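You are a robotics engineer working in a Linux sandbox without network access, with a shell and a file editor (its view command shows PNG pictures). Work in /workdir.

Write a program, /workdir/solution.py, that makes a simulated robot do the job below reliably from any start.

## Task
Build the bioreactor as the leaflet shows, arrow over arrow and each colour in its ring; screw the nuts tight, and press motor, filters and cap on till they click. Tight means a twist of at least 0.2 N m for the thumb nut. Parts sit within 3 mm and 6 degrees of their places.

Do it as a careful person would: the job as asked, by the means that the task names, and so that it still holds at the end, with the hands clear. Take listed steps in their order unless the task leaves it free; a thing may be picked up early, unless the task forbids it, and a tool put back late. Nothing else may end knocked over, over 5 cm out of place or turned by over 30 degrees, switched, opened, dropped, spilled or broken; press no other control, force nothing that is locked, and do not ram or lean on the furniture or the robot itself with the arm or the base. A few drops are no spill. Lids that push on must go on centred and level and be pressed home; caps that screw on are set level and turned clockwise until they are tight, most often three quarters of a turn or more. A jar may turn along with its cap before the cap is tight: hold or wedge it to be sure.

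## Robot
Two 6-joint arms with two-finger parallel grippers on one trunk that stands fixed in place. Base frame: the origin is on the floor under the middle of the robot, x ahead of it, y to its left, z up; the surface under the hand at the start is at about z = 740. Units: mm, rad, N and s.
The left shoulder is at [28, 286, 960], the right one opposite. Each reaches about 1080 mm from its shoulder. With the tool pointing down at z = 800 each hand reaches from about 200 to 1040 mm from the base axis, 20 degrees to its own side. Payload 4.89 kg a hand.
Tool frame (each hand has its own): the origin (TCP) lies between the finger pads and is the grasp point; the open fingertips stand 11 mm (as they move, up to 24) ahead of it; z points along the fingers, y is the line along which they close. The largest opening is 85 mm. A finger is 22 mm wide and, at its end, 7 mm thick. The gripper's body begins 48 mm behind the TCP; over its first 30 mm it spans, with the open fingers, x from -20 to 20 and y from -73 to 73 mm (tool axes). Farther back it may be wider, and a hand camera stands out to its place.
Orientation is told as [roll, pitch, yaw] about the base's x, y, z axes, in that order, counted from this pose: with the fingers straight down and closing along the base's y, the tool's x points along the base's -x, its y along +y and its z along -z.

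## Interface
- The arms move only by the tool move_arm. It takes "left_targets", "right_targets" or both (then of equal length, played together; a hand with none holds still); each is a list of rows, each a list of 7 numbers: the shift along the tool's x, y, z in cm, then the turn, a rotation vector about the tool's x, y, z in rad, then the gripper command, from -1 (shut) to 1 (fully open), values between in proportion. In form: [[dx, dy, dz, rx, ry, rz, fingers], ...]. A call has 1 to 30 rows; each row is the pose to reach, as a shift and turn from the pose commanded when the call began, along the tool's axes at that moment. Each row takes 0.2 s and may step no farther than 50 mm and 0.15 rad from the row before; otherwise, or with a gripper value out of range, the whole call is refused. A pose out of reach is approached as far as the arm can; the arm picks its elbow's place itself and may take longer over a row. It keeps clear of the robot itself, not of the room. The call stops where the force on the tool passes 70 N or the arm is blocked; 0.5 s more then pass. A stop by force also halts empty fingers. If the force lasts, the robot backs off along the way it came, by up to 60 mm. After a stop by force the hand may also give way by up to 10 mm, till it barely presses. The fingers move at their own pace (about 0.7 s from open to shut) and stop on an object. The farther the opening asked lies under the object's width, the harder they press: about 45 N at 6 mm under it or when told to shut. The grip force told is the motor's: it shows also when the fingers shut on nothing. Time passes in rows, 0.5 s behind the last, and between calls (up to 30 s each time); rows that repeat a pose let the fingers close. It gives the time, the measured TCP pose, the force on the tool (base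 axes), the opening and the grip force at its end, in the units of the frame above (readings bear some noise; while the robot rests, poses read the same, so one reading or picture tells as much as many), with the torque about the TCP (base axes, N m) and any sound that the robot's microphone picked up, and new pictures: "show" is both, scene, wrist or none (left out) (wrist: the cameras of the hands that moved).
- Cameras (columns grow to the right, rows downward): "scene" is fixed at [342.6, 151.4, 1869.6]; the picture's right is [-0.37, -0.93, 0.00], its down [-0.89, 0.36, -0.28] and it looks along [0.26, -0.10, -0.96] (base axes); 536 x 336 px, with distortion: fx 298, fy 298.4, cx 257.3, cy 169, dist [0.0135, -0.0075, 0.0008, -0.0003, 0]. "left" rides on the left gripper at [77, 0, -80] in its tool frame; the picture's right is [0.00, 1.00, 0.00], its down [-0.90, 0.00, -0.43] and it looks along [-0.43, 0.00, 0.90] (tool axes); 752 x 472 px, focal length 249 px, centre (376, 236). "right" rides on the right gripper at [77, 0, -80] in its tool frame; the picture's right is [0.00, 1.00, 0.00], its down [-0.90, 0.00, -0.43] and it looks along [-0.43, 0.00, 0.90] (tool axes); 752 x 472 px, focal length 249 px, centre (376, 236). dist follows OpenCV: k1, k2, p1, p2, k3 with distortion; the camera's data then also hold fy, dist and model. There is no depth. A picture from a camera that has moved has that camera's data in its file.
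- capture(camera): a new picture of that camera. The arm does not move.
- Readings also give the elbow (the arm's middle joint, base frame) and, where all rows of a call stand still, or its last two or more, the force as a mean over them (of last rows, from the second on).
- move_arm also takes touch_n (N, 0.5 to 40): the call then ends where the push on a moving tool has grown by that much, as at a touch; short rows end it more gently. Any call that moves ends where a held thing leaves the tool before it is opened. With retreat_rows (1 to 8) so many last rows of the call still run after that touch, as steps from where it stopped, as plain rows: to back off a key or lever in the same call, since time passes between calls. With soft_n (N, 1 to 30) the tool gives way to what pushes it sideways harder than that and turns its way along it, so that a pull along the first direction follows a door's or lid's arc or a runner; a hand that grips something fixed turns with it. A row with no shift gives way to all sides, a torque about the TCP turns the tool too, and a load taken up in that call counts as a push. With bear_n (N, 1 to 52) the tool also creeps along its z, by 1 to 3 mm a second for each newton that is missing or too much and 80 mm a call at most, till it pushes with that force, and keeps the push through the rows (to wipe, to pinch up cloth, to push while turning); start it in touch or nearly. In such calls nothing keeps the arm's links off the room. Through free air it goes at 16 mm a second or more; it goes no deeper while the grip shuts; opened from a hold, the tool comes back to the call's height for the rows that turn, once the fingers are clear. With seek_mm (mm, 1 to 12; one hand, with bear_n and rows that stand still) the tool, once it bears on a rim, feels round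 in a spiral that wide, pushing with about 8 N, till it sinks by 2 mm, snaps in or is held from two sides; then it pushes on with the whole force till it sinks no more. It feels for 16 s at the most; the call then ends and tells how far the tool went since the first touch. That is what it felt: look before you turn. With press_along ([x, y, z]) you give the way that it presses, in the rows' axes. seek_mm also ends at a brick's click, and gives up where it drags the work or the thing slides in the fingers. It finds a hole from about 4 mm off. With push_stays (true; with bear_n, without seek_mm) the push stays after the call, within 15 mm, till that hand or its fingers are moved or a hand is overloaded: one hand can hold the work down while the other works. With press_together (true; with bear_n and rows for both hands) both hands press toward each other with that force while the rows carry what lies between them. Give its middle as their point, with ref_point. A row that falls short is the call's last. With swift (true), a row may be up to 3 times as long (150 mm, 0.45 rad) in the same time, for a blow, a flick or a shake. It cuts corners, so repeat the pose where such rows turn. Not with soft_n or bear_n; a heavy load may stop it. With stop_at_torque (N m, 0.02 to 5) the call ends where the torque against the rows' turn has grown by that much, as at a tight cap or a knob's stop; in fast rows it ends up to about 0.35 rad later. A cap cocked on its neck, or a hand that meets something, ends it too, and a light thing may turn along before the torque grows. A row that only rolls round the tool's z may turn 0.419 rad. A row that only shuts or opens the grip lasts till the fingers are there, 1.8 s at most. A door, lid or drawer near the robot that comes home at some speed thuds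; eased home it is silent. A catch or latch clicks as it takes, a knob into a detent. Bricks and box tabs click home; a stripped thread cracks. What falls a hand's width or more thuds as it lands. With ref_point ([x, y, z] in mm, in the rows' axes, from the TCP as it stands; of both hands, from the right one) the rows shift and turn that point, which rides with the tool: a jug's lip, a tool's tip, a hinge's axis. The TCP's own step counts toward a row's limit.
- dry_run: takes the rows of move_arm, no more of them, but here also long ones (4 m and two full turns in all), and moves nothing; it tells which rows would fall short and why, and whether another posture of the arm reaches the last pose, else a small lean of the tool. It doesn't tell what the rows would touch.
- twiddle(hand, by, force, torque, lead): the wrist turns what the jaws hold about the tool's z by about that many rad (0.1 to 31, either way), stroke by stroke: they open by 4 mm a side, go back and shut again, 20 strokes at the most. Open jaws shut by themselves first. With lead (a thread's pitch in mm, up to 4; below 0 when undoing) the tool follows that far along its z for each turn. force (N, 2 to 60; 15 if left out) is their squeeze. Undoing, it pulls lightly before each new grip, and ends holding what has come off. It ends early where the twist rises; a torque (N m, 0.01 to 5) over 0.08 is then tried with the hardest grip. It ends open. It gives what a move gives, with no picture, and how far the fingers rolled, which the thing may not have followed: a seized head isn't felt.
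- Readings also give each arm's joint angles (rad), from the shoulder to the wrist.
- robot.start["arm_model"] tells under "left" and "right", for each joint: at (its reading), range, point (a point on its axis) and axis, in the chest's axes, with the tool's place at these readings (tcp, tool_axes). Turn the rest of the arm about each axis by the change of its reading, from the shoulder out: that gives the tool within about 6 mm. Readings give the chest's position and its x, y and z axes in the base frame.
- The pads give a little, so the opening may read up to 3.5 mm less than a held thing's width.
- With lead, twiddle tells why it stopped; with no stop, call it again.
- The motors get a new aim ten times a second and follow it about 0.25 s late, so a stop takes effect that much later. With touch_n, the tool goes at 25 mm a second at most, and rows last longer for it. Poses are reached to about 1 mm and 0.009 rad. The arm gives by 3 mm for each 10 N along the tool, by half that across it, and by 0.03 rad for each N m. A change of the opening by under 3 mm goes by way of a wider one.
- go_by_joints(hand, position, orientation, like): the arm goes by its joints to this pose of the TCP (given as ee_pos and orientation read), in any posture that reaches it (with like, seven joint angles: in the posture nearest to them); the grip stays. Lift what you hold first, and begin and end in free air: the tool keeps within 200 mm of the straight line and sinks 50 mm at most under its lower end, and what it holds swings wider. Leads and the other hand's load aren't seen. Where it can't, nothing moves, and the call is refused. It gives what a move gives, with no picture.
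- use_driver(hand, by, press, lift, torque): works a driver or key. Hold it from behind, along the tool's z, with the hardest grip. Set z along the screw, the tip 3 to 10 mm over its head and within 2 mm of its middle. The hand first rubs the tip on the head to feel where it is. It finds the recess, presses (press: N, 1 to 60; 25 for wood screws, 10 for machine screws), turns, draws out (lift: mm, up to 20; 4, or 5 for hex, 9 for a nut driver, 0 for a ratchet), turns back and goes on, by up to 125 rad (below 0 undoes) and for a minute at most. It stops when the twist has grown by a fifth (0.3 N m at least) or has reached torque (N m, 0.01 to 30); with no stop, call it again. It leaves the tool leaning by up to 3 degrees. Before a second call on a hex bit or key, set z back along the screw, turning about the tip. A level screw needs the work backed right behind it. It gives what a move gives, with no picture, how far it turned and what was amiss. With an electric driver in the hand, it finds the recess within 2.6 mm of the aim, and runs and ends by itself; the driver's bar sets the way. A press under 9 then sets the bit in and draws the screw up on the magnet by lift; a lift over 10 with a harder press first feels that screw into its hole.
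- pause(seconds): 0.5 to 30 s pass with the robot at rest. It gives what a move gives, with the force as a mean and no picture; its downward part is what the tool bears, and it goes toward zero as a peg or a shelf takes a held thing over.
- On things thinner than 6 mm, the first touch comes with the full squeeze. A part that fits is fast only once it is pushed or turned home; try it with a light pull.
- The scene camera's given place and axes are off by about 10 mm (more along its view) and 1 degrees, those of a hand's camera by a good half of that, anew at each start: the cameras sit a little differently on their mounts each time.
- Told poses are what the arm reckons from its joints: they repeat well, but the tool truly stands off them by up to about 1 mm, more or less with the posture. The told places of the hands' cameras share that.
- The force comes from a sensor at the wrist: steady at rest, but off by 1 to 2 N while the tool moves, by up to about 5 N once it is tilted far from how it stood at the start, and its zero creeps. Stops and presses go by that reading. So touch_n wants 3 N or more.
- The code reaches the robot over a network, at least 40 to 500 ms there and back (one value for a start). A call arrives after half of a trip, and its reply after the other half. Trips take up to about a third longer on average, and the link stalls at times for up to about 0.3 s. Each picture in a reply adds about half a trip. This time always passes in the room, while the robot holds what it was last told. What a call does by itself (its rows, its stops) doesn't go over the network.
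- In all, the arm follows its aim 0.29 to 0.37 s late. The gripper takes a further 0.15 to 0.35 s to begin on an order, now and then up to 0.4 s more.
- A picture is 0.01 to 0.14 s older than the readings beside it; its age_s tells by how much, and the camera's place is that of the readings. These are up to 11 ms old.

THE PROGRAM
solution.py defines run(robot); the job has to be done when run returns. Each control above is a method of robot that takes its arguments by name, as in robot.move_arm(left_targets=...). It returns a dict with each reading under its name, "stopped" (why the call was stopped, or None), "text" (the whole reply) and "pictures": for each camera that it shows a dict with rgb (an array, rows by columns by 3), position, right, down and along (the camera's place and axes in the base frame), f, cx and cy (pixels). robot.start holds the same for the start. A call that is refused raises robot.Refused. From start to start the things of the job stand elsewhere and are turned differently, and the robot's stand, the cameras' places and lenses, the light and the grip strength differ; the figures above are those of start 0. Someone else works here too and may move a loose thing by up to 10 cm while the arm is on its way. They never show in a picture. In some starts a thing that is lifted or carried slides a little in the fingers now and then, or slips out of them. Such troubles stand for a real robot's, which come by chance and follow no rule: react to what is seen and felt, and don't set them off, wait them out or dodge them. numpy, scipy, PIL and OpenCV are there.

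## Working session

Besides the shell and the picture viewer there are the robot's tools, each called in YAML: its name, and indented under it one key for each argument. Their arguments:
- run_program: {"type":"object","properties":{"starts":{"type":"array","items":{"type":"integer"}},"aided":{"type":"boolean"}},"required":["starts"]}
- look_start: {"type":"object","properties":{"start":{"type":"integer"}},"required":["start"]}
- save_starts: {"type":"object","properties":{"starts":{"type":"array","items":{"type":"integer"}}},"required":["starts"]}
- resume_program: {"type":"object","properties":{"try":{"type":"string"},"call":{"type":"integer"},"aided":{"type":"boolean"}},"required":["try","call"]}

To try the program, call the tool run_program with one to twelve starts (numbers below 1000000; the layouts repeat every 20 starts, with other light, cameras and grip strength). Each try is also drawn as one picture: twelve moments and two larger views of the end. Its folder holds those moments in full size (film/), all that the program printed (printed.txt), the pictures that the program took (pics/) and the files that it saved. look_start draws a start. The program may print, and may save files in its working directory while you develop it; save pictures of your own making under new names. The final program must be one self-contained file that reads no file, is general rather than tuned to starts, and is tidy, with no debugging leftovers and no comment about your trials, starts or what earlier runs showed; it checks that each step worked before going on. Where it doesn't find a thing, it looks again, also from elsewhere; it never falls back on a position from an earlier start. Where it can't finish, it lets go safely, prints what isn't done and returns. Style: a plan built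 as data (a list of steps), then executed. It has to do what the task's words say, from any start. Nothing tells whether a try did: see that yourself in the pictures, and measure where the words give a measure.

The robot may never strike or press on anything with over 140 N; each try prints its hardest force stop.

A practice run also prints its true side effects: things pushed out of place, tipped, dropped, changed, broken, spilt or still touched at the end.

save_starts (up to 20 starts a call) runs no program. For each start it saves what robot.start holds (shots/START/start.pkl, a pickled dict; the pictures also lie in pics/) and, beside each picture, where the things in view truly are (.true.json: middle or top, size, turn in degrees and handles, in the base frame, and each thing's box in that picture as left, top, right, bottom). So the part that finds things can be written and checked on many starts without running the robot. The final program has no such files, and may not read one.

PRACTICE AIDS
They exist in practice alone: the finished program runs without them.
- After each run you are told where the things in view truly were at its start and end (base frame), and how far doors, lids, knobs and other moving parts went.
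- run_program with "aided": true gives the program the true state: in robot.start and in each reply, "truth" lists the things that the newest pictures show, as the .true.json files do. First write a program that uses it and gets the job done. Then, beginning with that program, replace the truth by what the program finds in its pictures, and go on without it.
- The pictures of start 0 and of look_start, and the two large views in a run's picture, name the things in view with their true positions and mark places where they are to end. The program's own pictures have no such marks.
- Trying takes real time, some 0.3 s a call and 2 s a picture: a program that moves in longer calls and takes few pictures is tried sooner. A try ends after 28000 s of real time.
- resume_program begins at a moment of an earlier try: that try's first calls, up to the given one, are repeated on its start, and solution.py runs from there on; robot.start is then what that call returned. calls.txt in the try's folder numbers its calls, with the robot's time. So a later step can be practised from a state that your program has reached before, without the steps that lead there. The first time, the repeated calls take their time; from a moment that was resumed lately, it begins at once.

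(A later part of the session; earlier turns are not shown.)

```bash
cd /workdir && ls && wc -l src/*.py && cat mk.py && cat lg
```

```text
dev.py
devlog.py
ex.py
lg
lib0.py
mk.py
pics
runs
shots
solution.py
src
start0
tmp
tools.py
   14 src/a_head.py
  181 src/b_geom.py
  129 src/c_parts.py
  226 src/d_vision.py
  247 src/e_find.py
  179 src/f_hand.py
  246 src/g_plan.py
  503 src/h_build.py
 1725 total
"""mk.py [until[N]=PART] [skip[N]=a,b] [drop[N]=a@0.3,b] [wall=S] [resume=RUN:CALL] [extra=file]  -> development solution.py"""
import sys,glob,pickle,base64,numpy as np
a=dict(x.split('=',1) for x in sys.argv[1:])
s=''.join(open(f).read() for f in sorted(glob.glob('/workdir/src/*.py')))
state=None; n0=0
if 'resume' in a:
    run,n=a['resume'].split(':'); n0=int(n)
    st=pickle.load(open(f'/workdir/runs/{run}/state_{int(a.get("state",n0)):04d}.pkl','rb'))
    s0=pickle.load(open('/workdir/shots/0/start.pkl','rb'))
    def plain(x):
        if isinstance(x,np.ndarray): return x.tolist()
        if isinstance(x,dict): return {k:plain(v) for k,v in x.items()}
        if isinstance(x,(list,tuple)): return [plain(v) for v in x]
        return x
    st['start']={'arm_model':s0['arm_model'],'chest position':s0['chest position'],'pictures':{c:{k:v for k,v in p.items() if k!='rgb'} for c,p in s0['pictures'].items()}}
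    state=base64.b64encode(pickle.dumps(plain(st))).decode()
key=lambda n: tuple(round(v) for v in pickle.load(open(f'/workdir/shots/{n}/start.pkl','rb'))['left_ee_pos'][:2]) if n else None
tab=lambda w,f: {key(k[len(w):]):f(v) for k,v in a.items() if k.startswith(w)}
s+=f"\n_SKIP={tab('skip',lambda v:v.split(','))}\n_DROP={tab('drop',lambda v:v.split(','))}\n_UNTILS={tab('until',str)}\n_WALL={int(a.get('wall',4500))}\n_GOON={'goon' in a}\nATTEMPTS={a.get('attempts','ATTEMPTS')}\n"
if 'extra' in a: s+='\n'+open(a['extra']).read()
s+=f"\n_STATE={state!r}\n_N0={n0}\n_UNTIL={a.get('until')!r}\n_RESURVEY={'resurvey' in a or (state is not None and st['part']=='survey')}\n"+open('/workdir/devlog.py').read()
open('/workdir/solution.py','w').write(s)
compile(s,'solution.py','exec')
#!/bin/bash
# lg RUN [from-pattern]  : compact log
python3 - "$@" <<'PY'
import sys,re
L=open(f'/workdir/runs/{sys.argv[1]}/calls.log').read().split('\n')
a=sys.argv[2] if len(sys.argv)>2 else ''; b=sys.argv[3] if len(sys.argv)>3 else None
i=next((k for k,l in enumerate(L) if a in l),0); j=next((k for k,l in enumerate(L) if k>i and b and b in l),len(L))
for l in L[i:j]:
    if 'w=85.' in l and 'STOP' not in l: continue
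    if '>> confirm' in l and float(re.search(r' (\d\.\d+) ',l).group(1))>0.45: continue
    l=l.replace('stopped in row ','').replace('the force on the tool changed by as much as was asked','touch').replace('show=wrist ','P ').replace('np.float64','')
    l=re.sub(r'\((left|right) hand\): ','',l); l=re.sub(r'press_along=\[[^]]*\] ','',l); l=re.sub(r' +',' ',l)
    l=re.sub(r'T=\[[^,]*,[^,]*,([^]]*)\]',r'Tz=\1',l)
    l=re.sub(r" n=\d+ \[[^]]*\]","",l) if "-v" not in sys.argv else l
    l=re.sub(r" ?,? ?.stops so far[^\]]*","",l)
    print(l[:230])
PY
```

```bash
cd /workdir && cat src/a_head.py src/b_geom.py src/c_parts.py
```

```text
"""Builds the bench bioreactor of the leaflet with two arms and their hand cameras.

Every part is a set of tubes and boxes. The same shapes serve to find the part in
pictures, to keep the hands clear of it, and to check that it sits in its place.
Lengths are in mm, angles in rad, poses are 4 x 4 matrices in the base frame.
"""
from collections import namedtuple
from functools import cached_property, lru_cache
from itertools import product

import cv2
import numpy as np
from scipy.spatial.transform import Rotation

# ----------------------------------------------------------------------------- geometry

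UP = np.array([0.0, 0.0, 1.0])
Tube = namedtuple("Tube", "colour r z0 z1 bore x y", defaults=(0.0, 0.0, 0.0))
Box = namedtuple("Box", "colour x0 x1 y0 y1 z0 z1")
Line = namedtuple("Line", "colour a b")


def shift(x=0.0, y=0.0, z=0.0):
    pose = np.eye(4)
    pose[:3, 3] = x, y, z
    return pose


def turn(x=0.0, y=0.0, z=0.0):
    pose = np.eye(4)
    pose[:3, :3] = Rotation.from_rotvec([x, y, z]).as_matrix()
    return pose


def inverse(pose):
    return np.linalg.inv(pose)


def carry(pose, points):
    return np.asarray(points, float) @ pose[:3, :3].T + pose[:3, 3]


def rotvec(pose):
    return Rotation.from_matrix(pose[:3, :3]).as_rotvec()


def heading(pose):
    return np.arctan2(pose[1, 0], pose[0, 0])


def lean(pose):
    return np.arccos(np.clip(pose[2, 2], -1, 1))


def wrap(angle):
    return (angle + np.pi) % (2 * np.pi) - np.pi


def unit(v):
    return v / (np.linalg.norm(v, axis=-1, keepdims=True) + 1e-12)


def polar(r, degrees):
    return r * np.cos(np.radians(degrees)), r * np.sin(np.radians(degrees))


def first(entry):
    return entry[0]


def ramp(value, low, high):
    return np.clip((value - low) / (high - low), 0, 1)


def nudged(pose, step):
    """The pose shifted by step[:3] and turned about its own origin by step[3:], in base axes."""
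    new = turn(*step[3:]) @ pose
    new[:3, 3] = pose[:3, 3] + step[:3]
    return new


def slab(origin, rays, low, high):
    a, b = (low - origin) / rays, (high - origin) / rays
    return np.minimum(a, b), np.maximum(a, b)


class Body:
    """A rigid thing: its solids in its own frame, and its pose."""

    def __init__(self, name, solids, pose=None):
        self.name, self.solids, self.pose = name, solids, pose
        self.tubes = np.array([s[1:] for s in solids if isinstance(s, Tube)], float).reshape(-1, 6)
        self.boxes = np.array([s[1:] for s in solids if isinstance(s, Box)], float).reshape(-1, 6)
        r, z0, z1, _, x, y = self.tubes.T
        bounds = np.vstack([np.c_[x - r, x + r, y - r, y + r, z0, z1], self.boxes])
        self.low, self.high = bounds[:, ::2].min(0), bounds[:, 1::2].max(0)
        self.radius = np.linalg.norm(self.high - self.low) / 2
        self.round = not len(self.boxes) and not self.tubes[:, 4:].any()

    def at(self, pose):
        return Body(self.name, self.solids, pose)

    @property
    def place(self):
        return self.pose[:3, 3]

    @property
    def middle(self):
        return carry(self.pose, (self.low + self.high) / 2)

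    def hides(self, eye, points, grow):
        """Which points lie behind this body, grown by some mm, as seen from the eye."""
        rays = points - eye
        along = np.clip(rays @ (self.middle - eye) / np.sum(rays ** 2, 1), 0, 1)
        near = np.linalg.norm(eye + along[:, None] * rays - self.middle, axis=1) < self.radius + abs(grow)
        hidden = np.zeros(len(points), bool)
        if not near.any():
            return hidden
        o = carry(inverse(self.pose), eye)
        d = (rays[near] @ self.pose[:3, :3] + 1e-9).T[:, :, None]
        spans = [slab(o[k], d[k], self.boxes[:, 2 * k] - grow, self.boxes[:, 2 * k + 1] + grow) for k in range(3)]
        enter, leave = np.max([s[0] for s in spans], 0), np.min([s[1] for s in spans], 0)
        hit = np.any((enter < np.minimum(leave, 1)) & (leave > 0), 1)
        r, z0, z1, bore, x, y = self.tubes.T
        flat = d[0] ** 2 + d[1] ** 2
        mid = ((x - o[0]) * d[0] + (y - o[1]) * d[1]) / flat
        miss = (x - o[0]) ** 2 + (y - o[1]) ** 2 - mid ** 2 * flat
        outer = np.sqrt(np.maximum((r + grow) ** 2 - miss, 0) / flat)
        inner = np.sqrt(np.maximum(np.where(bore > 0, bore - grow, 0) ** 2 - miss, 0) / flat)
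        enter, leave = slab(o[2], d[2], z0 - grow, z1 + grow)
        enter, leave = np.maximum(enter, mid - outer), np.minimum(leave, mid + outer)
        enter = np.where(abs(enter - mid) < inner, mid + inner, enter)
        thick = z1 - z0 + 2 * grow > 0
        hidden[near] = hit | np.any((enter < np.minimum(leave, 1)) & (leave > 0) & thick, 1)
        return hidden

    def gap(self, points):
        """Distance of each point from the body; below zero inside it."""
        p = carry(inverse(self.pose), points)
        r, z0, z1, bore, x, y = self.tubes.T
        out = np.hypot(p[:, :1] - x, p[:, 1:2] - y)
        across = np.maximum(out - r, np.where(bore > 0, bore - out, -np.inf))
        height = np.maximum(z0 - p[:, 2:], p[:, 2:] - z1)
        tubes = np.hypot(np.maximum(across, 0), np.maximum(height, 0)) + np.minimum(np.maximum(across, height), 0)
        q = np.maximum(self.boxes[:, ::2] - p[:, None], p[:, None] - self.boxes[:, 1::2])
        boxes = np.linalg.norm(np.maximum(q, 0), axis=2) + np.minimum(q.max(2), 0)
        return np.hstack([tubes, boxes]).min(1)

    def skin(self, spacing):
        """Points all over the surface, in the body's frame."""
        def steps(a, b):
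            return np.linspace(a, b, int(np.ceil((b - a) / spacing)) + 1)
        points = []
        for r, z0, z1, bore, x, y in self.tubes:
            rings = [(r, z) for z in steps(z0, z1)] + [(s, z) for s in steps(bore, r)[:-1] for z in (z0, z1)]
            points += [circle(s, z, x, y, spacing)[0] for s, z in rings]
        for box in self.boxes:
            grid = np.stack(np.meshgrid(*[steps(*box[k:k + 2]) for k in (0, 2, 4)]), -1).reshape(-1, 3)
            points.append(grid[np.any((grid == box[::2]) | (grid == box[1::2]), 1)])
        return np.vstack(points)

    def outline(self, eye, spacing):
        """Points on the edges that may show from the eye, and the edges' directions (own frame)."""
        eye = carry(inverse(self.pose), eye)
        edges = []
        for s in self.solids:
            if s.colour is None:
                continue
            if isinstance(s, Tube):
                edges += [circle(r, z, s.x, s.y, spacing) for r in {s.r, s.bore} - {0} for z in {s.z0, s.z1}]
                bearing = np.arctan2(eye[1] - s.y, eye[0] - s.x)
                graze = np.arccos(min(1, s.r / (np.hypot(eye[0] - s.x, eye[1] - s.y) + 1e-9)))
                for a in (bearing - graze, bearing + graze) if graze > 0 and s.z1 - s.z0 > 2 else ():
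                    x, y = s.x + s.r * np.cos(a), s.y + s.r * np.sin(a)
                    edges.append(segment((x, y, s.z0), (x, y, s.z1), spacing))
            elif isinstance(s, Line):
                edges.append(segment(s.a, s.b, spacing))
            else:
                corners = np.array([[x, y, z] for x in s[1:3] for y in s[3:5] for z in s[5:7]])
                edges += [segment(corners[i], corners[i | bit], spacing)
                          for i in range(8) for bit in (1, 2, 4) if not i & bit]
        return np.vstack([e[0] for e in edges]), np.vstack([e[1] for e in edges])


def circle(r, z, x, y, spacing):
    a = np.linspace(0, 2 * np.pi, int(np.clip(2 * np.pi * r / spacing, 8, 96)), endpoint=False)
    return np.c_[x + r * np.cos(a), y + r * np.sin(a), z + 0 * a], np.c_[-np.sin(a), np.cos(a), 0 * a]


def segment(a, b, spacing):
    a, b = np.array(a, float), np.array(b, float)
    n = int(min(np.linalg.norm(b - a) / spacing, 30))
    return a + ((np.arange(n) + 0.5) / max(n, 1))[:, None] * (b - a), np.tile(unit(b - a), (n, 1))


# ----------------------------------------------------------------------------- the parts

TABLE = 740.0
STUDS = [polar(72, a) for a in (90, 215, 325)]
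PORTS = {c: polar(38, 60 * k) for k, c in enumerate(("yellow", "purple", "dark", "green", "red", "blue"))}
PORT_BORES = dict(yellow=4.5, purple=4.5, dark=6.6, green=4.5, red=7.6, blue=7.6)
RINGS = dict(green=(126, 48), yellow=(126, 0), blue=(126, -48))
RACK_HOLES = dict(red=(-75, -24), blue=(-25, -24), yellow=(25, -24), green=(75, -24), purple=(75, 24),
                  dark=(20, 24), tan=(-50, 24))
DECK, RACK_TOP = 24.0, 107.0
NUTS = ("nut 1", "nut 2", "nut 3")


def bottle(colour):
    return [Tube(None, 16, 0, 1.4), Tube("label", 16.9, 1.4, 53), Tube(None, 14, 53, 60), Tube(colour, 12.2, 60.2, 72.5)]


def probe(colour, r):
    return [Tube("steel", r, 0, 79), Tube(colour, 7.9, 79.2, 109.2), Tube("steel", 4.8, 109.2, 118.3)]


def pipe(colour, length):
    return [Tube("steel", 3, 0, length), Tube(colour, 7.9, length, length + 20),
            Tube("steel", 2.8, length + 20, length + 29.6)]


def air_filter(colour):
    return [Tube("white", 6, 0, 11.5, 3), Tube(None, 13.6, 11.7, 19.5), Tube(colour, 14, 13.1, 18.7), Tube("white", 3, 20.5, 26),
            Tube(None, 2, 26, 30.5), Tube("white", 1.9, 30.6, 30.6), Tube("white", 13.7, 11.8, 11.8), Tube("white", 13.7, 19.5, 19.5)]


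def on_leaflet(y, up):
    return up / 2, y, 12 + up * np.sqrt(0.75)


def frame_lines(y0, y1, up0, up1):
    corners = [on_leaflet(*c) for c in ((y0, up0), (y1, up0), (y1, up1), (y0, up1))]
    return [Line("print", corners[k - 1], corners[k]) for k in range(4)]


SHAPES = {
    "stand": [Box("slate", -96, 154, -88, 92, 6, DECK), Tube("steel", 62, DECK, 42, 57.5)]
    + [Tube(c, 21.5, DECK, 38, 17.8, *xy) for c, xy in RINGS.items()]
    + [Tube("steel", r, z0, z1, 0, *xy) for xy in STUDS for r, z0, z1 in ((5, DECK, 116), (3, 116, 137))],
    "rack": [Box("white", -108.5, 108.5, -52.5, 52.5, 92, RACK_TOP), Box(None, -107, 107, -51, 51, 0, 92)],
    "leaflet": [Box(None, 3 + 0.577 * z, 175, -209, 209, z - 10, z + 12) for z in range(0, 260, 12)]
    + frame_lines(-166, -71, 9, 77) + frame_lines(-202, 202, 5, 267) + frame_lines(-202, 202, 92, 179),
    "head plate": [Tube("steel", 84, 0, 8, 18), Tube("steel", 22, 8, 25, 18)]
    + [Tube(c, 10.4, 8, 12, PORT_BORES[c], *xy) for c, xy in PORTS.items()]
    + [Tube("dark", 3.55, 8, 8, 0, *xy) for xy in STUDS],
    "strip": [Box("steel", -80, 80, -15, 15, 0, 9)] + [Tube("steel", 2.3, 9, 12, 0, x) for x in (-55, 0, 55)],
    "vessel": [Tube(None, 54.5, 0, 86, 52), Tube(None, 62, 86, 90, 52), Tube("glass", 62, 90, 90, 52),
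               Tube("glass", 54.5, 0, 0)],
    "gasket": [Tube("red", 50, 0, 9, 47), Tube("red", 62, 9, 12, 47)],
    "stirrer": [Tube(None, 16, 0, 13), Tube("steel", 3, 13, 76), Tube("tan", 17.8, 77, 97), Tube("tan", 20.9, 97.5, 101.3),
                Tube("tan", 14.8, 101.3, 117.4), Tube("steel", 4.6, 117.4, 127.3)],
    "temperature probe": probe("yellow", 3), "oxygen probe": probe("blue", 6), "acidity probe": probe("red", 6),
    "condenser": [Tube("steel", 5, 0, 15), Tube("dark", 10.2, 17.3, 28.8), Tube("steel", 10, 28.8, 63),
                  Tube("steel", 2.8, 64, 74.7)],
    "sampling pipe": pipe("purple", 71), "sparger": pipe("green", 83),
    "green bottle": bottle("green"), "yellow bottle": bottle("yellow"), "blue bottle": bottle("blue"),
    "motor": [Tube("steel", 15.8, 0, 11, 5), Tube("dark", 15.8, 11, 45.6), Tube(None, 14, 45.6, 47.6), Tube("dark", 14, 47.6, 47.6),
              Tube("steel", 3.9, 47.6, 52.5)],
    **{nut: [Tube(None, 7.5, 0, 5), Tube("dark", 13.3, 5, 16, 3.2)] for nut in NUTS},
    "cap": [Tube("purple", 6.2, 0, 11, 3.2), Tube("purple", 7.4, 11, 20.6), Tube(None, 6, 20.6, 22)],
    "exhaust filter": air_filter("dark"), "air filter": air_filter("green"),
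}


@lru_cache(maxsize=None)
def part_skin(name):
    return Body(name, SHAPES[name]).skin(12)


def spot(colour, inner, outer, z, x=0.0, y=0.0):
    """A ring of colour, and its surround that is of another."""
    return [Mark(colour, inner, outer, x, y, z, 1), Mark(colour, outer + 3, outer + 9, x, y, z, -1)]


def seat_depth(name):
    """How far a probe or pipe hangs below its collar."""
    return SHAPES[name][0].z1


Mark = namedtuple("Mark", "colour inner outer x y z weight")
RACKED = {"temperature probe": "yellow", "oxygen probe": "blue", "acidity probe": "red",
          "condenser": "dark", "sampling pipe": "purple", "sparger": "green"}
MARKS = {
    "stand": [m for c, xy in RINGS.items() for m in spot(c, 15, 22, 36, *xy)],
    "rack": [m for n, c in RACKED.items() if c != "dark" for m in spot(c, 0, 8, RACK_TOP + 15, *RACK_HOLES[c])],
    "leaflet": [Mark("dark", inner, outer, *on_leaflet(y, up), weight) for inner, outer, y, up, weight in (
        (0, 16, 30, 33, 1), (0, 9, -155, 25, 0.5), (0, 9, -155, 62, 0.5), (0, 6, -78, 16, 0.5), (0, 6, -78, 70, 0.5),
        (0, 14, -42, 45, -1), (0, 14, 98, 45, -1), (0, 10, -186, 45, -1))],
    "strip": [Mark("glass", 0, 2, x, y, 10, 1 if abs(y) == 15 else -1) for x in (-70, -28, 28, 70) for y in (-26, -15, 0, 15, 26)]
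    + [Mark("glass", 0, 2, x, 0, 10, 2) for x in (-80, -55, 0, 55, 80)],
    "head plate": [m for c, xy in PORTS.items() for m in spot(c, 4, 10, 12, *xy)],
    "gasket": spot("red", 48, 61, 11),
    "vessel": [Mark("glass", 56, 63, 0, 0, 90, 1), Mark("glass", 66, 72, 0, 0, 90, -0.5), Mark("glass", 42, 49, 0, 0, 90, -0.5)],
    "stirrer": spot("tan", 0, 17, 102),
    **{f"{c} bottle": spot(c, 0, 12, 69) for c in RINGS},
    "motor": spot("dark", 5, 15, 40),
    **{nut: spot("dark", 0, 13, 12) for nut in NUTS},
    "cap": spot("purple", 0, 7, 15),
    "air filter": spot("white", 0, 13, 20), "exhaust filter": spot("white", 0, 13, 20),
}


def fingertip(width):
    """How far the fingertips stand ahead of the TCP at this opening."""
    return np.sqrt(57.15 ** 2 - (width / 2 - 4.9) ** 2) - 32


def gripper(width, pose=None):
    """The fingers and their links in the tool frame, with the pads' clean edges as lines."""
    tip, w = fingertip(width), width / 2
    boxes = [(11, w, w + 7, tip - 37.5, tip), (8, w + 7, w + 14, tip - 40, tip - 6),
             (15, w, w + 22, tip - 50, tip - 38), (15, w + 15, w + 35, tip - 58, tip - 43),
             (20, min(w, 15), w + 14, -60, tip - 48), (11, w + 22, 48 + 0.7 * w, -60, tip - 55),
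             (20, 0, 68 + 0.2 * w, -93, -58)]
    lines = [((x, y, tip - 36), (x, y, tip - 6)) for x, y in ((-11, w), (11, w + 1.45), (11, w + 6.65))]
    lines += [((-6, w, tip - 0.2), (6, w, tip - 0.2)), ((11, w + 2, tip - 37.5), (11, w + 6, tip - 37.5)),
              ((11, w + 1, tip - 3.3), (11, w + 6, tip - 3.3))]
    solids = [Box(None, -20, 20, -30, 30, -100, -48)]
    for side in (1, -1):
        solids += [Box(None, -x, x, *sorted((side * y0, side * y1)), z0, z1) for x, y0, y1, z0, z1 in boxes]
        solids += [Line("dark", *(np.array(ends) * [1, side, 1])) for ends in lines]
    return Body("gripper", solids, pose)
```

```bash
cd /workdir && cat src/d_vision.py src/e_find.py
```

```text
# ----------------------------------------------------------------------------- pictures

HUES = dict(red=(4, 14), yellow=(46, 13), green=(135, 32), blue=(216, 20), purple=(280, 26), tan=(36, 12))
TINTS = (*HUES, "dark", "white")
LOOKALIKES = dict(dark=("dark", "slate"), tan=("tan", "yellow"), yellow=("yellow", "tan"))
FLAT = np.array([30, 30, 0.01, 1e-5, 1e-5, 0.2])
FREE = np.array([10, 10, 10, 0.2, 0.2, 0.2])


class Camera:
    """A hand camera: its pose in the tool frame, first as told and then as calibration finds it."""

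    def __init__(self, picture, tool):
        told = shift(*picture["position"])
        told[:3, :3] = Rotation.from_matrix(np.array([picture[k] for k in ("right", "down", "along")]).T).as_matrix()
        self.mount = inverse(tool) @ told
        self.grey = None


class View:
    """One picture of a hand camera, with the hand as it stood."""

    def __init__(self, picture, camera, hand):
        self.rgb = picture["rgb"]
        self.f, self.centre = picture["f"], np.array([picture["cx"], picture["cy"]])
        self.camera, self.hand = camera, hand
        self.maps = {}

    @property
    def pose(self):
        return self.hand.pose @ self.camera.mount

    @property
    def eye(self):
        return self.pose[:3, 3]

    def pixels(self, points):
        pose = self.pose
        q = (points - pose[:3, 3]) @ pose[:3, :3]
        return self.centre + self.f * q[..., :2] / np.maximum(q[..., 2:], 1e-3)

    def inside(self, uv, margin=5):
        return np.all((uv > margin) & (uv < np.array(self.rgb.shape[1::-1]) - 1 - margin), -1)

    def shows(self, points, others=(), grow=1.5):
        """Which points are in the picture and hidden neither by the hand nor by other bodies."""
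        seen = self.inside(self.pixels(points))
        eye = self.eye
        for body in [self.hand, *others]:
            if seen.any() and body.name != "vessel":
                seen[seen] = ~body.hides(eye, points[seen], grow)
        return seen

    def table_pixels(self):
        x, y = np.meshgrid(np.arange(450, 1000, 12.0), np.arange(-550, 550, 12.0))
        points = np.c_[x.ravel(), y.ravel(), np.full(x.size, TABLE)]
        uv = self.pixels(points[self.shows(points)]).astype(int)
        return self.rgb[uv[:, 1], uv[:, 0]]

    @cached_property
    def smooth(self):
        """The picture, slightly blurred, with the table's grey at 1 in every channel."""
        return cv2.GaussianBlur(self.rgb.astype(np.float32) / self.camera.grey, (0, 0), 0.7)

    @cached_property
    def grain(self):
        """For each pixel, the direction across the edge there as a doubled angle; the clearer the edge, the longer."""
        down, right = np.gradient(self.smooth, axis=(0, 1))
        field = np.dstack([(right ** 2 - down ** 2).sum(2), 2 * (right * down).sum(2)])
        field /= np.linalg.norm(field, axis=2, keepdims=True) + 0.002
        return cv2.GaussianBlur(field, (0, 0), 0.8) * self.free[..., None]

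    def open_pixels(self, bodies, cell):
        """For each pixel: 1 where none of the bodies shows, else 0."""
        height, width = self.rgb.shape[:2]
        uv = np.stack(np.meshgrid(np.arange(cell / 2, width, cell), np.arange(cell / 2, height, cell)), -1)
        rays = np.dstack([(uv - self.centre) / self.f, np.ones(uv.shape[:2])])
        eye, far = self.eye, carry(self.pose, 1500 * rays.reshape(-1, 3))
        mask = np.ones(len(far), np.uint8)
        for body in bodies:
            mask[body.hides(eye, far, 3.0)] = 0
        return cv2.resize(mask.reshape(uv.shape[:2]), (width, height), interpolation=cv2.INTER_NEAREST)

    @cached_property
    def free(self):
        return self.open_pixels([self.hand], 8)

    def likeness(self, colour):
        """For each pixel, from 0 to 255, how much it looks like this colour."""
        if colour not in self.maps:
            hue, saturation, value = cv2.split(cv2.cvtColor(self.smooth, cv2.COLOR_RGB2HSV))
            if colour in HUES:
                middle, width = HUES[colour]
                like = ramp(abs((hue - middle + 180) % 360 - 180), 1.5 * width, width) * ramp(value * saturation, 0.05, 0.12)
                if colour == "tan":
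                    like *= ramp(saturation, 0.15, 0.25) * ramp(saturation, 0.68, 0.55)
                else:
                    like *= ramp(saturation, *((0.4, 0.55) if colour == "yellow" else (0.25, 0.42)))
            elif colour == "white":
                like = ramp(value, 0.85, 1.15) * ramp(saturation, 0.3, 0.18)
            elif colour == "glass":
                like = ramp(np.hypot(*np.gradient(value)), 0.008, 0.03)
            else:
                like = ramp(value, 0.75, 0.55) * ramp(value * saturation, 0.2, 0.12)
            self.maps[colour] = (like * 255).astype(np.uint8) * self.free
        return self.maps[colour]


def sample(image, uv):
    uv = uv.astype(np.float32)
    return cv2.remap(image, uv[..., 0], uv[..., 1], cv2.INTER_LINEAR, borderMode=cv2.BORDER_REPLICATE)


def visible_edges(body, view, others):
    """Edge points of the body that the view shows: own frame, pixels, and normals in the picture."""
    eye = view.eye
    scale = np.linalg.norm(body.middle - eye) / view.f
    own, along = body.outline(eye, 3 * scale)
    points = carry(body.pose, own)
    if body.name == "gripper":
        seen = view.inside(view.pixels(points))
    else:
        seen = view.shows(points, [b for b in others if b.name != body.name])
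    if body.name not in ("vessel", "gripper") and seen.any():
        seen[seen] = ~body.hides(eye, points[seen], -0.25)
    points, along = points[seen], along[seen] @ body.pose[:3, :3].T
    uv = view.pixels(points)
    tangent = unit(view.pixels(points + 0.1 * along) - uv)
    return own[seen], uv, tangent[:, ::-1] * [1, -1]


def contrast(view, uv, normal, offsets):
    """The picture's contrast across edges, at offsets (pixels) along their normals."""
    at = uv[:, None] + offsets[:, None] * normal[:, None]
    across, along = 0.6 * normal[:, None], normal[:, None, ::-1] * [1, -1]
    step = sum(sample(view.smooth, at + k * along + across) - sample(view.smooth, at + k * along - across)
               for k in (-1, 0, 1))
    return np.linalg.norm(step, axis=2) / 3


Match = namedtuple("Match", "body view own normal target weight")


def match_edges(body, view, others, reach):
    """Pairs the body's edge points with the picture's edges within reach (pixels)."""
    own, uv, normal = visible_edges(body, view, others)
    if len(own) < 6:
        return None
    offsets = np.arange(-reach - 0.5, reach + 0.6, 0.5)
    strength = contrast(view, uv, normal, offsets)
    left, mid, right = strength[:, :-2], strength[:, 1:-1], strength[:, 2:]
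    peaks = mid * ((mid >= left) & (mid > right))
    best = np.argmax(np.sqrt(peaks) * np.exp(-0.5 * (offsets[1:-1] / reach) ** 2), 1)
    pick = np.arange(len(own)), best
    bend = np.minimum(left[pick] + right[pick] - 2 * mid[pick], -1e-6)
    offset = offsets[best + 1] + np.clip(0.25 * (left[pick] - right[pick]) / bend, -0.25, 0.25)
    faint = 0.35 if body.name == "vessel" else 1.0
    weight = ramp(peaks[pick], 0.025 * faint, 0.15 * faint)
    return Match(body, view, own, normal, np.sum(uv * normal, 1) + offset, weight)


def misfit(match):
    points = carry(match.body.pose, match.own)
    return np.sum(match.view.pixels(points) * match.normal, 1) - match.target, points


def fit(bodies, views, others=(), freedom=FLAT, reaches=(4, 2.5, 1.5), pivot=None, calibrate=False):
    """Moves the bodies, and with calibrate the cameras' mounts, until edges and pictures agree.

    freedom gives the expected size of the shift and turn along each axis of the base, or of the pivot frame.
    """
    cameras = list(dict.fromkeys(v.camera for v in views)) if calibrate else []
    slot = {id(thing): slice(6 * k, 6 * k + 6) for k, thing in enumerate([*bodies, *cameras])}
    prior = np.diag(np.concatenate([freedom] * len(bodies) + [[8, 8, 8, 0.015, 0.015, 0.015]] * len(cameras)) ** -2.0)
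    if pivot is not None:
        lever = np.eye(6)
        lever[:3, 3:] = np.cross(np.eye(3), bodies[0].place - pivot[:3, 3])
        lever = np.kron(np.eye(2), pivot[:3, :3].T) @ lever
        prior = lever.T @ prior @ lever
    for body in bodies:
        spin = np.r_[0, 0, 0, 1e4 * body.round * body.pose[:3, 2]]
        prior[slot[id(body)], slot[id(body)]] += np.outer(spin, spin)
    moved = np.zeros(len(prior))
    for reach in reaches:
        pairs = [(b, v, others) for v in views for b in bodies] + [(v.hand, v, ()) for v in views if calibrate]
        matches = [m for m in (match_edges(*pair, reach) for pair in pairs) if m]
        for _ in range(4):
            system, pull = prior.copy(), -prior @ moved
            for m in matches:
                error, points = misfit(m)
                axes = m.view.pose[:3, :3]
                q = (points - m.view.eye) @ axes
                g = m.view.f / q[:, 2:] * np.c_[m.normal, -np.sum(m.normal * q[:, :2], 1) / q[:, 2]]
                blocks = {id(m.body): np.c_[g @ axes.T, np.cross(points - m.body.place, g @ axes.T)],
                          id(m.view.camera): -np.c_[g, np.cross(q, g)]}
                blocks = [(slot[key], block) for key, block in blocks.items() if key in slot]
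                weight = m.weight / (1 + (error / (0.3 * reach)) ** 2) ** 2
                for rows, a in blocks:
                    pull[rows] -= a.T @ (weight * error)
                    for columns, b in blocks:
                        system[rows, columns] += a.T @ (weight[:, None] * b)
            step = np.linalg.solve(system, pull)
            moved += step
            for body in bodies:
                body.pose = nudged(body.pose, step[slot[id(body)]])
            for camera in cameras:
                part = step[slot[id(camera)]]
                camera.mount = camera.mount @ shift(*part[:3]) @ turn(*part[3:])


def prepare_camera(views):
    """From one camera's views of the table: its grey, and a first correction of its mount by the open fingers."""
    view = views[0]
    colours = np.vstack([v.table_pixels() for v in views]).astype(np.float32)
    low, high = np.percentile(colours.sum(1), [45, 80])
    view.camera.grey = colours[(colours.sum(1) >= low) & (colours.sum(1) <= high)].mean(0)
    mean = np.mean([np.sqrt(v.rgb.mean(2, dtype=np.float32)) for v in views], 0)
    slopes = np.dstack(np.gradient(cv2.GaussianBlur(mean, (0, 0), 2.0))[::-1])
    own, _, normal = visible_edges(view.hand, view, ())
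    points = carry(inverse(view.camera.mount), own)
    offsets = np.mgrid[-22:23:1.5, -22:23:1.5, -22:23:1.5].reshape(3, -1).T
    q = points - offsets[:, None]
    across = np.sum(sample(slopes, view.centre + view.f * q[..., :2] / q[..., 2:]) * normal, 2)
    view.camera.mount = view.camera.mount @ shift(*offsets[np.sqrt(abs(across)).sum(1).argmax()])


# ----------------------------------------------------------------------------- finding things

WORKSPACE = np.array([[340.0, -660.0], [1140.0, 700.0]])


class Mosaic:
    """Several views laid over each other on level slices, where a thing is sharp at its own height only."""

    def __init__(self, views, ignored=(), area=WORKSPACE, cell=2.5):
        self.views, self.cell, self.corner = views, cell, area[0]
        self.masks = [view.free * view.open_pixels(ignored, 4) for view in views]
        self.x, self.y = np.meshgrid(*[np.arange(*area[:, k], cell, dtype=np.float32) for k in (0, 1)])
        self.slices = {}

    def slice(self, colour, z):
        if (colour, z) not in self.slices:
            total, weights = np.zeros_like(self.x), np.full_like(self.x, 0.05)
            for view, mask in zip(self.views, self.masks):
                eye, axes = view.eye.astype(np.float32), view.pose[:3, :3]
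                lens = np.array([[view.f, 0, view.centre[0]], [0, view.f, view.centre[1]], [0, 0, 1]])
                warp = lens @ axes.T @ np.c_[self.cell * np.eye(3, 2), np.r_[self.corner, TABLE + z] - eye]
                both = cv2.warpPerspective(cv2.merge([view.likeness(colour) * mask, 255 * mask]), warp, self.x.shape[::-1],
                                           flags=cv2.INTER_LINEAR | cv2.WARP_INVERSE_MAP)
                offset = self.x - eye[0], self.y - eye[1], np.float32(TABLE + z) - eye[2]
                ahead = sum(o * float(a) for o, a in zip(offset, axes[:, 2])) > 20
                weight = ahead * (160000 / (sum(o * o for o in offset) + 40000)) ** 2 / 255
                total += weight * both[..., 0]
                weights += weight * both[..., 1]
            self.slices[colour, z] = total / weights
        return self.slices[colour, z]

    def response(self, mark):
        n = int(mark.outer / self.cell) + 1
        r = self.cell * np.hypot(*np.mgrid[-n:n + 1, -n:n + 1])
        kernel = ramp(r, mark.inner - 1.5, mark.inner + 1) * ramp(r, mark.outer + 1.5, mark.outer - 1)
        return cv2.filter2D(self.slice(mark.colour, round(mark.z)), -1, mark.weight * kernel / kernel.sum())

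    def candidates(self, marks, yaws=(0.0,), count=6):
        """The level poses at which the marks show best, with their scores."""
        spots = {}
        for mark in marks:
            spots[mark.x, mark.y] = spots.get((mark.x, mark.y), 0) + self.response(mark)
        best, best_yaw = np.full_like(self.x, -9), np.zeros_like(self.x)
        for yaw in yaws:
            score = sum(cv2.warpAffine(image, np.c_[np.eye(2), -carry(turn(z=yaw), [*xy, 0])[:2] / self.cell], image.shape[::-1])
                        for xy, image in spots.items())
            best_yaw[score > best] = yaw
            best = np.maximum(best, score)
        best /= sum(max(m.weight, 0) for m in marks)
        found = []
        for _ in range(count):
            at = np.unravel_index(best.argmax(), best.shape)
            found.append((best[at], shift(self.x[at], self.y[at], TABLE) @ turn(z=best_yaw[at])))
            best[np.hypot(self.x - self.x[at], self.y - self.y[at]) < 18] = -9
        return found


@lru_cache(maxsize=None)
def solid_skin(solid):
    return Body("solid", [solid]).skin(4)


def colour_support(body, views, others, colours=TINTS):
    """How much of the body's coloured surface shows its colour in the views."""
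    total = count = 0.0
    for solid in body.solids:
        if isinstance(solid, Tube) and solid.colour in colours:
            points = carry(body.pose, solid_skin(solid))
            for view in views:
                seen = points[view.shows(points, [b for b in others if b.name != body.name])]
                seen = seen[~body.hides(view.eye, seen, -0.3)] if len(seen) else seen
                if len(seen):
                    weight = (300 / np.linalg.norm(body.middle - view.eye)) ** 2
                    total += weight * sample(view.likeness(solid.colour), view.pixels(seen)[None]).sum(dtype=float) / 255
                    count += weight * len(seen)
    return total / (count + 2)


def edge_support(body, views, others):
    """How much of the body's outline lies on edges of the views, and how many points tell."""
    matches = [m for m in (match_edges(body, view, others, 2) for view in views) if m]
    count = sum(len(m.weight) for m in matches)
    return sum(m.weight @ ramp(abs(misfit(m)[0]), 1.4, 0.7) for m in matches) / (count + 5), count


def tinted(name):
    return [solid for solid in SHAPES[name] if isinstance(solid, Tube) and solid.colour in TINTS]


def heart(name):
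    """The middle of a part's coloured solids, in its own frame."""
    return np.vstack([solid_skin(solid) for solid in tinted(name)]).mean(0) * UP


@lru_cache(maxsize=None)
def aspects(name):
    """How a round part looks from every 10 degrees of its xz plane, from above to below.

    For each direction: points on its edges, the same a little farther along the edges, and points of its colours.
    """
    body, rng, looks = Body(name, SHAPES[name], np.eye(4)), np.random.default_rng(0), []
    skin = np.vstack([solid_skin(solid) for solid in tinted(name)])
    for angle in np.radians(np.arange(0, 181, 10)):
        eye = heart(name) + carry(turn(y=angle), 220 * UP)
        points, along = body.outline(eye, 1.5)
        odds = [1e-6 + ~body.hides(eye, p, -0.25) for p in (points, skin)]
        edges, colours = (rng.choice(len(p), 50, p=p / p.sum()) for p in odds)
        looks.append(np.vstack([points[edges], points[edges] + 0.3 * along[edges], skin[colours[:25]]]))
    return (np.array(looks) - heart(name)).astype(np.float32)


def resemblance(name, places, axes, view):
    """For many places and axes of a round part, how well its edges and how well its colours agree with a view."""
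    toward = unit(view.eye - places)
    across = unit(np.cross(axes, toward))
    look = np.round(np.degrees(np.arccos(np.clip(np.sum(axes * toward, 1), -1, 1))) / 10).astype(int)
    uv = view.pixels(places[:, None] + aspects(name)[look] @ np.stack([np.cross(across, axes), across, axes], 1))
    x, y = unit(uv[:, 50:100] - uv[:, :50]).T
    edges = np.sum(sample(view.grain, uv[:, :50]).T * [y * y - x * x, -2 * x * y], 0).mean(0)
    colours = np.max([sample(view.likeness(c), uv[:, 100:]) for c in {s.colour for s in tinted(name)}], 0)
    return edges, colours.mean(1) / 255


def tumbled(name, seed, views, count=5):
    """The likeliest distinct poses of a round part whose colours are near a seed, refined from many attitudes at once."""
    rng, n, k = np.random.default_rng(0), 48, 20
    turns, heights = 2.4 * np.arange(n), np.linspace(-1, 1, n)
    axes = np.c_[np.sqrt(1 - heights ** 2) * np.cos(turns), np.sqrt(1 - heights ** 2) * np.sin(turns), heights]
    places, length = np.tile(seed, (n, 1)), np.ptp(aspects(name)[..., 2])
    for spread in np.geomspace(1, 0.1, 12):
        steps = rng.normal(size=(n, k, 6)) * spread * (rng.random((n, k, 1)) > [0.3, 0.3, 0.3, 0, 0, 0])
        steps[:, 0] = 0
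        places = (places[:, None] + 4 * steps[..., :3]).reshape(-1, 3)
        axes = unit(axes[:, None] + min(0.3, 25 / length) * steps[..., 3:]).reshape(-1, 3)
        edges, colours = np.mean([resemblance(name, places, axes, view) for view in views], 0)
        score = edges + (0.2 + spread) * colours
        best = score.reshape(n, k).argmax(1) + k * np.arange(n)
        places, axes, score = places[best], axes[best], score[best]
    poses = []
    for i in np.argsort(-score):
        if len(poses) < count and all(axes[i] @ pose[:3, 2] < 0.98 for pose in poses):
            attitude = turn(z=np.arctan2(axes[i, 1], axes[i, 0])) @ turn(y=np.arccos(axes[i, 2]))
            poses.append(shift(*places[i]) @ attitude @ shift(*-heart(name)))
    return poses


class Scene:
    """Where everything is believed to be."""

    def __init__(self):
        self.bodies, self.witnesses = {}, {}
        self.spread = None  # the corners of the area in which the parts first stood

    def __getitem__(self, name):
        return self.bodies[name]

    def add(self, body, views):
        self.bodies[body.name], self.witnesses[body.name] = body, nearest_views(body.middle, views, 4)

    def but(self, *names):
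        return [body for name, body in self.bodies.items() if name not in names]

    def open_places(self, name, count=3):
        """Level poses on the table with much room about them, in easy reach and not far from a part."""
        x, y = np.meshgrid(*[np.arange(*self.spread[:, k], 30) for k in (0, 1)])
        grid = np.c_[x.ravel(), y.ravel(), np.full(x.size, TABLE + 20)]
        score = np.min([other.gap(grid) for other in self.but(name)], 0).clip(0, 130) - 0.15 * abs(grid[:, 0] - 560)
        score -= 0.03 * np.linalg.norm(grid - self[name].place, axis=1)
        places = []
        for _ in range(count):
            places.append(shift(*grid[score.argmax(), :2], TABLE))
            score[np.linalg.norm(grid - places[-1][:3, 3], axis=1) < 150] = -np.inf
        return places

    def trust(self, body, views):
        """From 0 to 1, how well the views bear out a body's outline and colours."""
        others = self.but(body.name)
        colours = ramp(colour_support(body, views, others), -0.05, 0.3) if tinted(body.name) else 1
        return colours * edge_support(body, views, others)[0]

    def impossible(self, body, slack):
        """Whether a body would reach into the table or another thing, or hang in the air, by more than slack allows."""
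        core = carry(body.pose, part_skin(body.name))
        gaps = [other.gap(core).min() for other in self.but(body.name)] + [(core[:, 2].min() - TABLE) / 2]
        return body.name != "leaflet" and not -slack < min(gaps) < 2 * slack

    def best(self, name, poses, views, freedom, enough=0.66, slack=4):
        """The best borne out of a part's possible poses after fitting, with its trust."""
        ranked = [(0.0, None)]
        for pose in poses:
            body = Body(name, SHAPES[name], pose)
            near = nearest_views(body.middle, views)
            if near and not self.impossible(body, 2 * slack):
                fit([body], near, self.but(name), freedom, (5, 3, 2, 1.5))
                ranked.append((0.0 if self.impossible(body, slack) else self.trust(body, near), body))
                if ranked[-1][0] > enough:
                    break
        return max(ranked, key=first)

    def find_standing(self, name, mosaic, lifts=(0,)):
        """The best borne out pose of a part that stands on the table, or about level at some heights above it."""
        turning, found = any(m.x or m.y for m in MARKS[name]), []
        yaws = np.radians(np.arange(0, 360, 3)) if turning else (0.0,)
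        for z in lifts:
            marks = [mark._replace(z=mark.z + z) for mark in MARKS[name]]
            found += [(score, shift(z=z) @ pose) for score, pose in mosaic.candidates(marks, yaws, 3 if turning else 12)]
        poses = [pose for score, pose in sorted(found, key=first, reverse=True)[:12] if score > 0.15]
        return self.best(name, poses, mosaic.views, FREE / 2 if any(lifts) else FLAT)

    def alike(self, colour):
        """Whatever of the known things may pass for this colour."""
        colours, found = LOOKALIKES.get(colour, (colour,)), []
        for body in self.but():
            solids = [s for s in body.solids if s.colour in colours or colour == "white" or body.name == "leaflet"]
            found += [Body(body.name, solids, body.pose)] if solids else []
        return found

    def seeds(self, name, views):
        """Places where one of a part's colours shows and no known thing is."""
        radius, seeds = max(solid.r for solid in tinted(name)), []
        for colour in sorted({solid.colour for solid in tinted(name)}):
            mosaic, found, enough = Mosaic(views, self.alike(colour)), [], len(seeds) + 4
            for z in (8, 18, 32, 50, 70, 90, 115, 135, 160):
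                marks = spot(colour, radius - 13 if radius > 30 else 0, radius, z)
                found += [(score, pose[:3, 3] + z * UP) for score, pose in mosaic.candidates(marks, count=12)]
            for score, seed in sorted(found, key=first, reverse=True):
                gap = min([seed[2] - TABLE] + [other.gap(seed[None])[0] for other in self.but(name)])
                new = all(np.linalg.norm(seed - other) > 30 for other in seeds)
                if new and score > 0.03 and 3 < gap < 120 and seed[0] < 1040 and len(seeds) < enough:
                    seeds.append(seed)
        return seeds

    def find_fallen(self, name, seed, views):
        """The best borne out pose of a round part that is any way up near a seed, with its trust."""
        near = nearest_views(seed, views, 4, self.but(name))
        if len(near) < 2:
            return 0.0, None
        trust, body = self.best(name, [shift(*seed[:2], TABLE)] * (name in MARKS), near, FLAT)
        fallen = self.best(name, tumbled(name, seed, near), near, FREE / 2, enough=1)
        return fallen if fallen[0] > trust + 0.08 else (trust, body)


def nearest_views(point, views, count=6, others=()):
    showing = [view for view in views if view.shows(point[None], others, -1)[0]]
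    return sorted(showing, key=lambda view: np.linalg.norm(view.eye - point))[:count]
```

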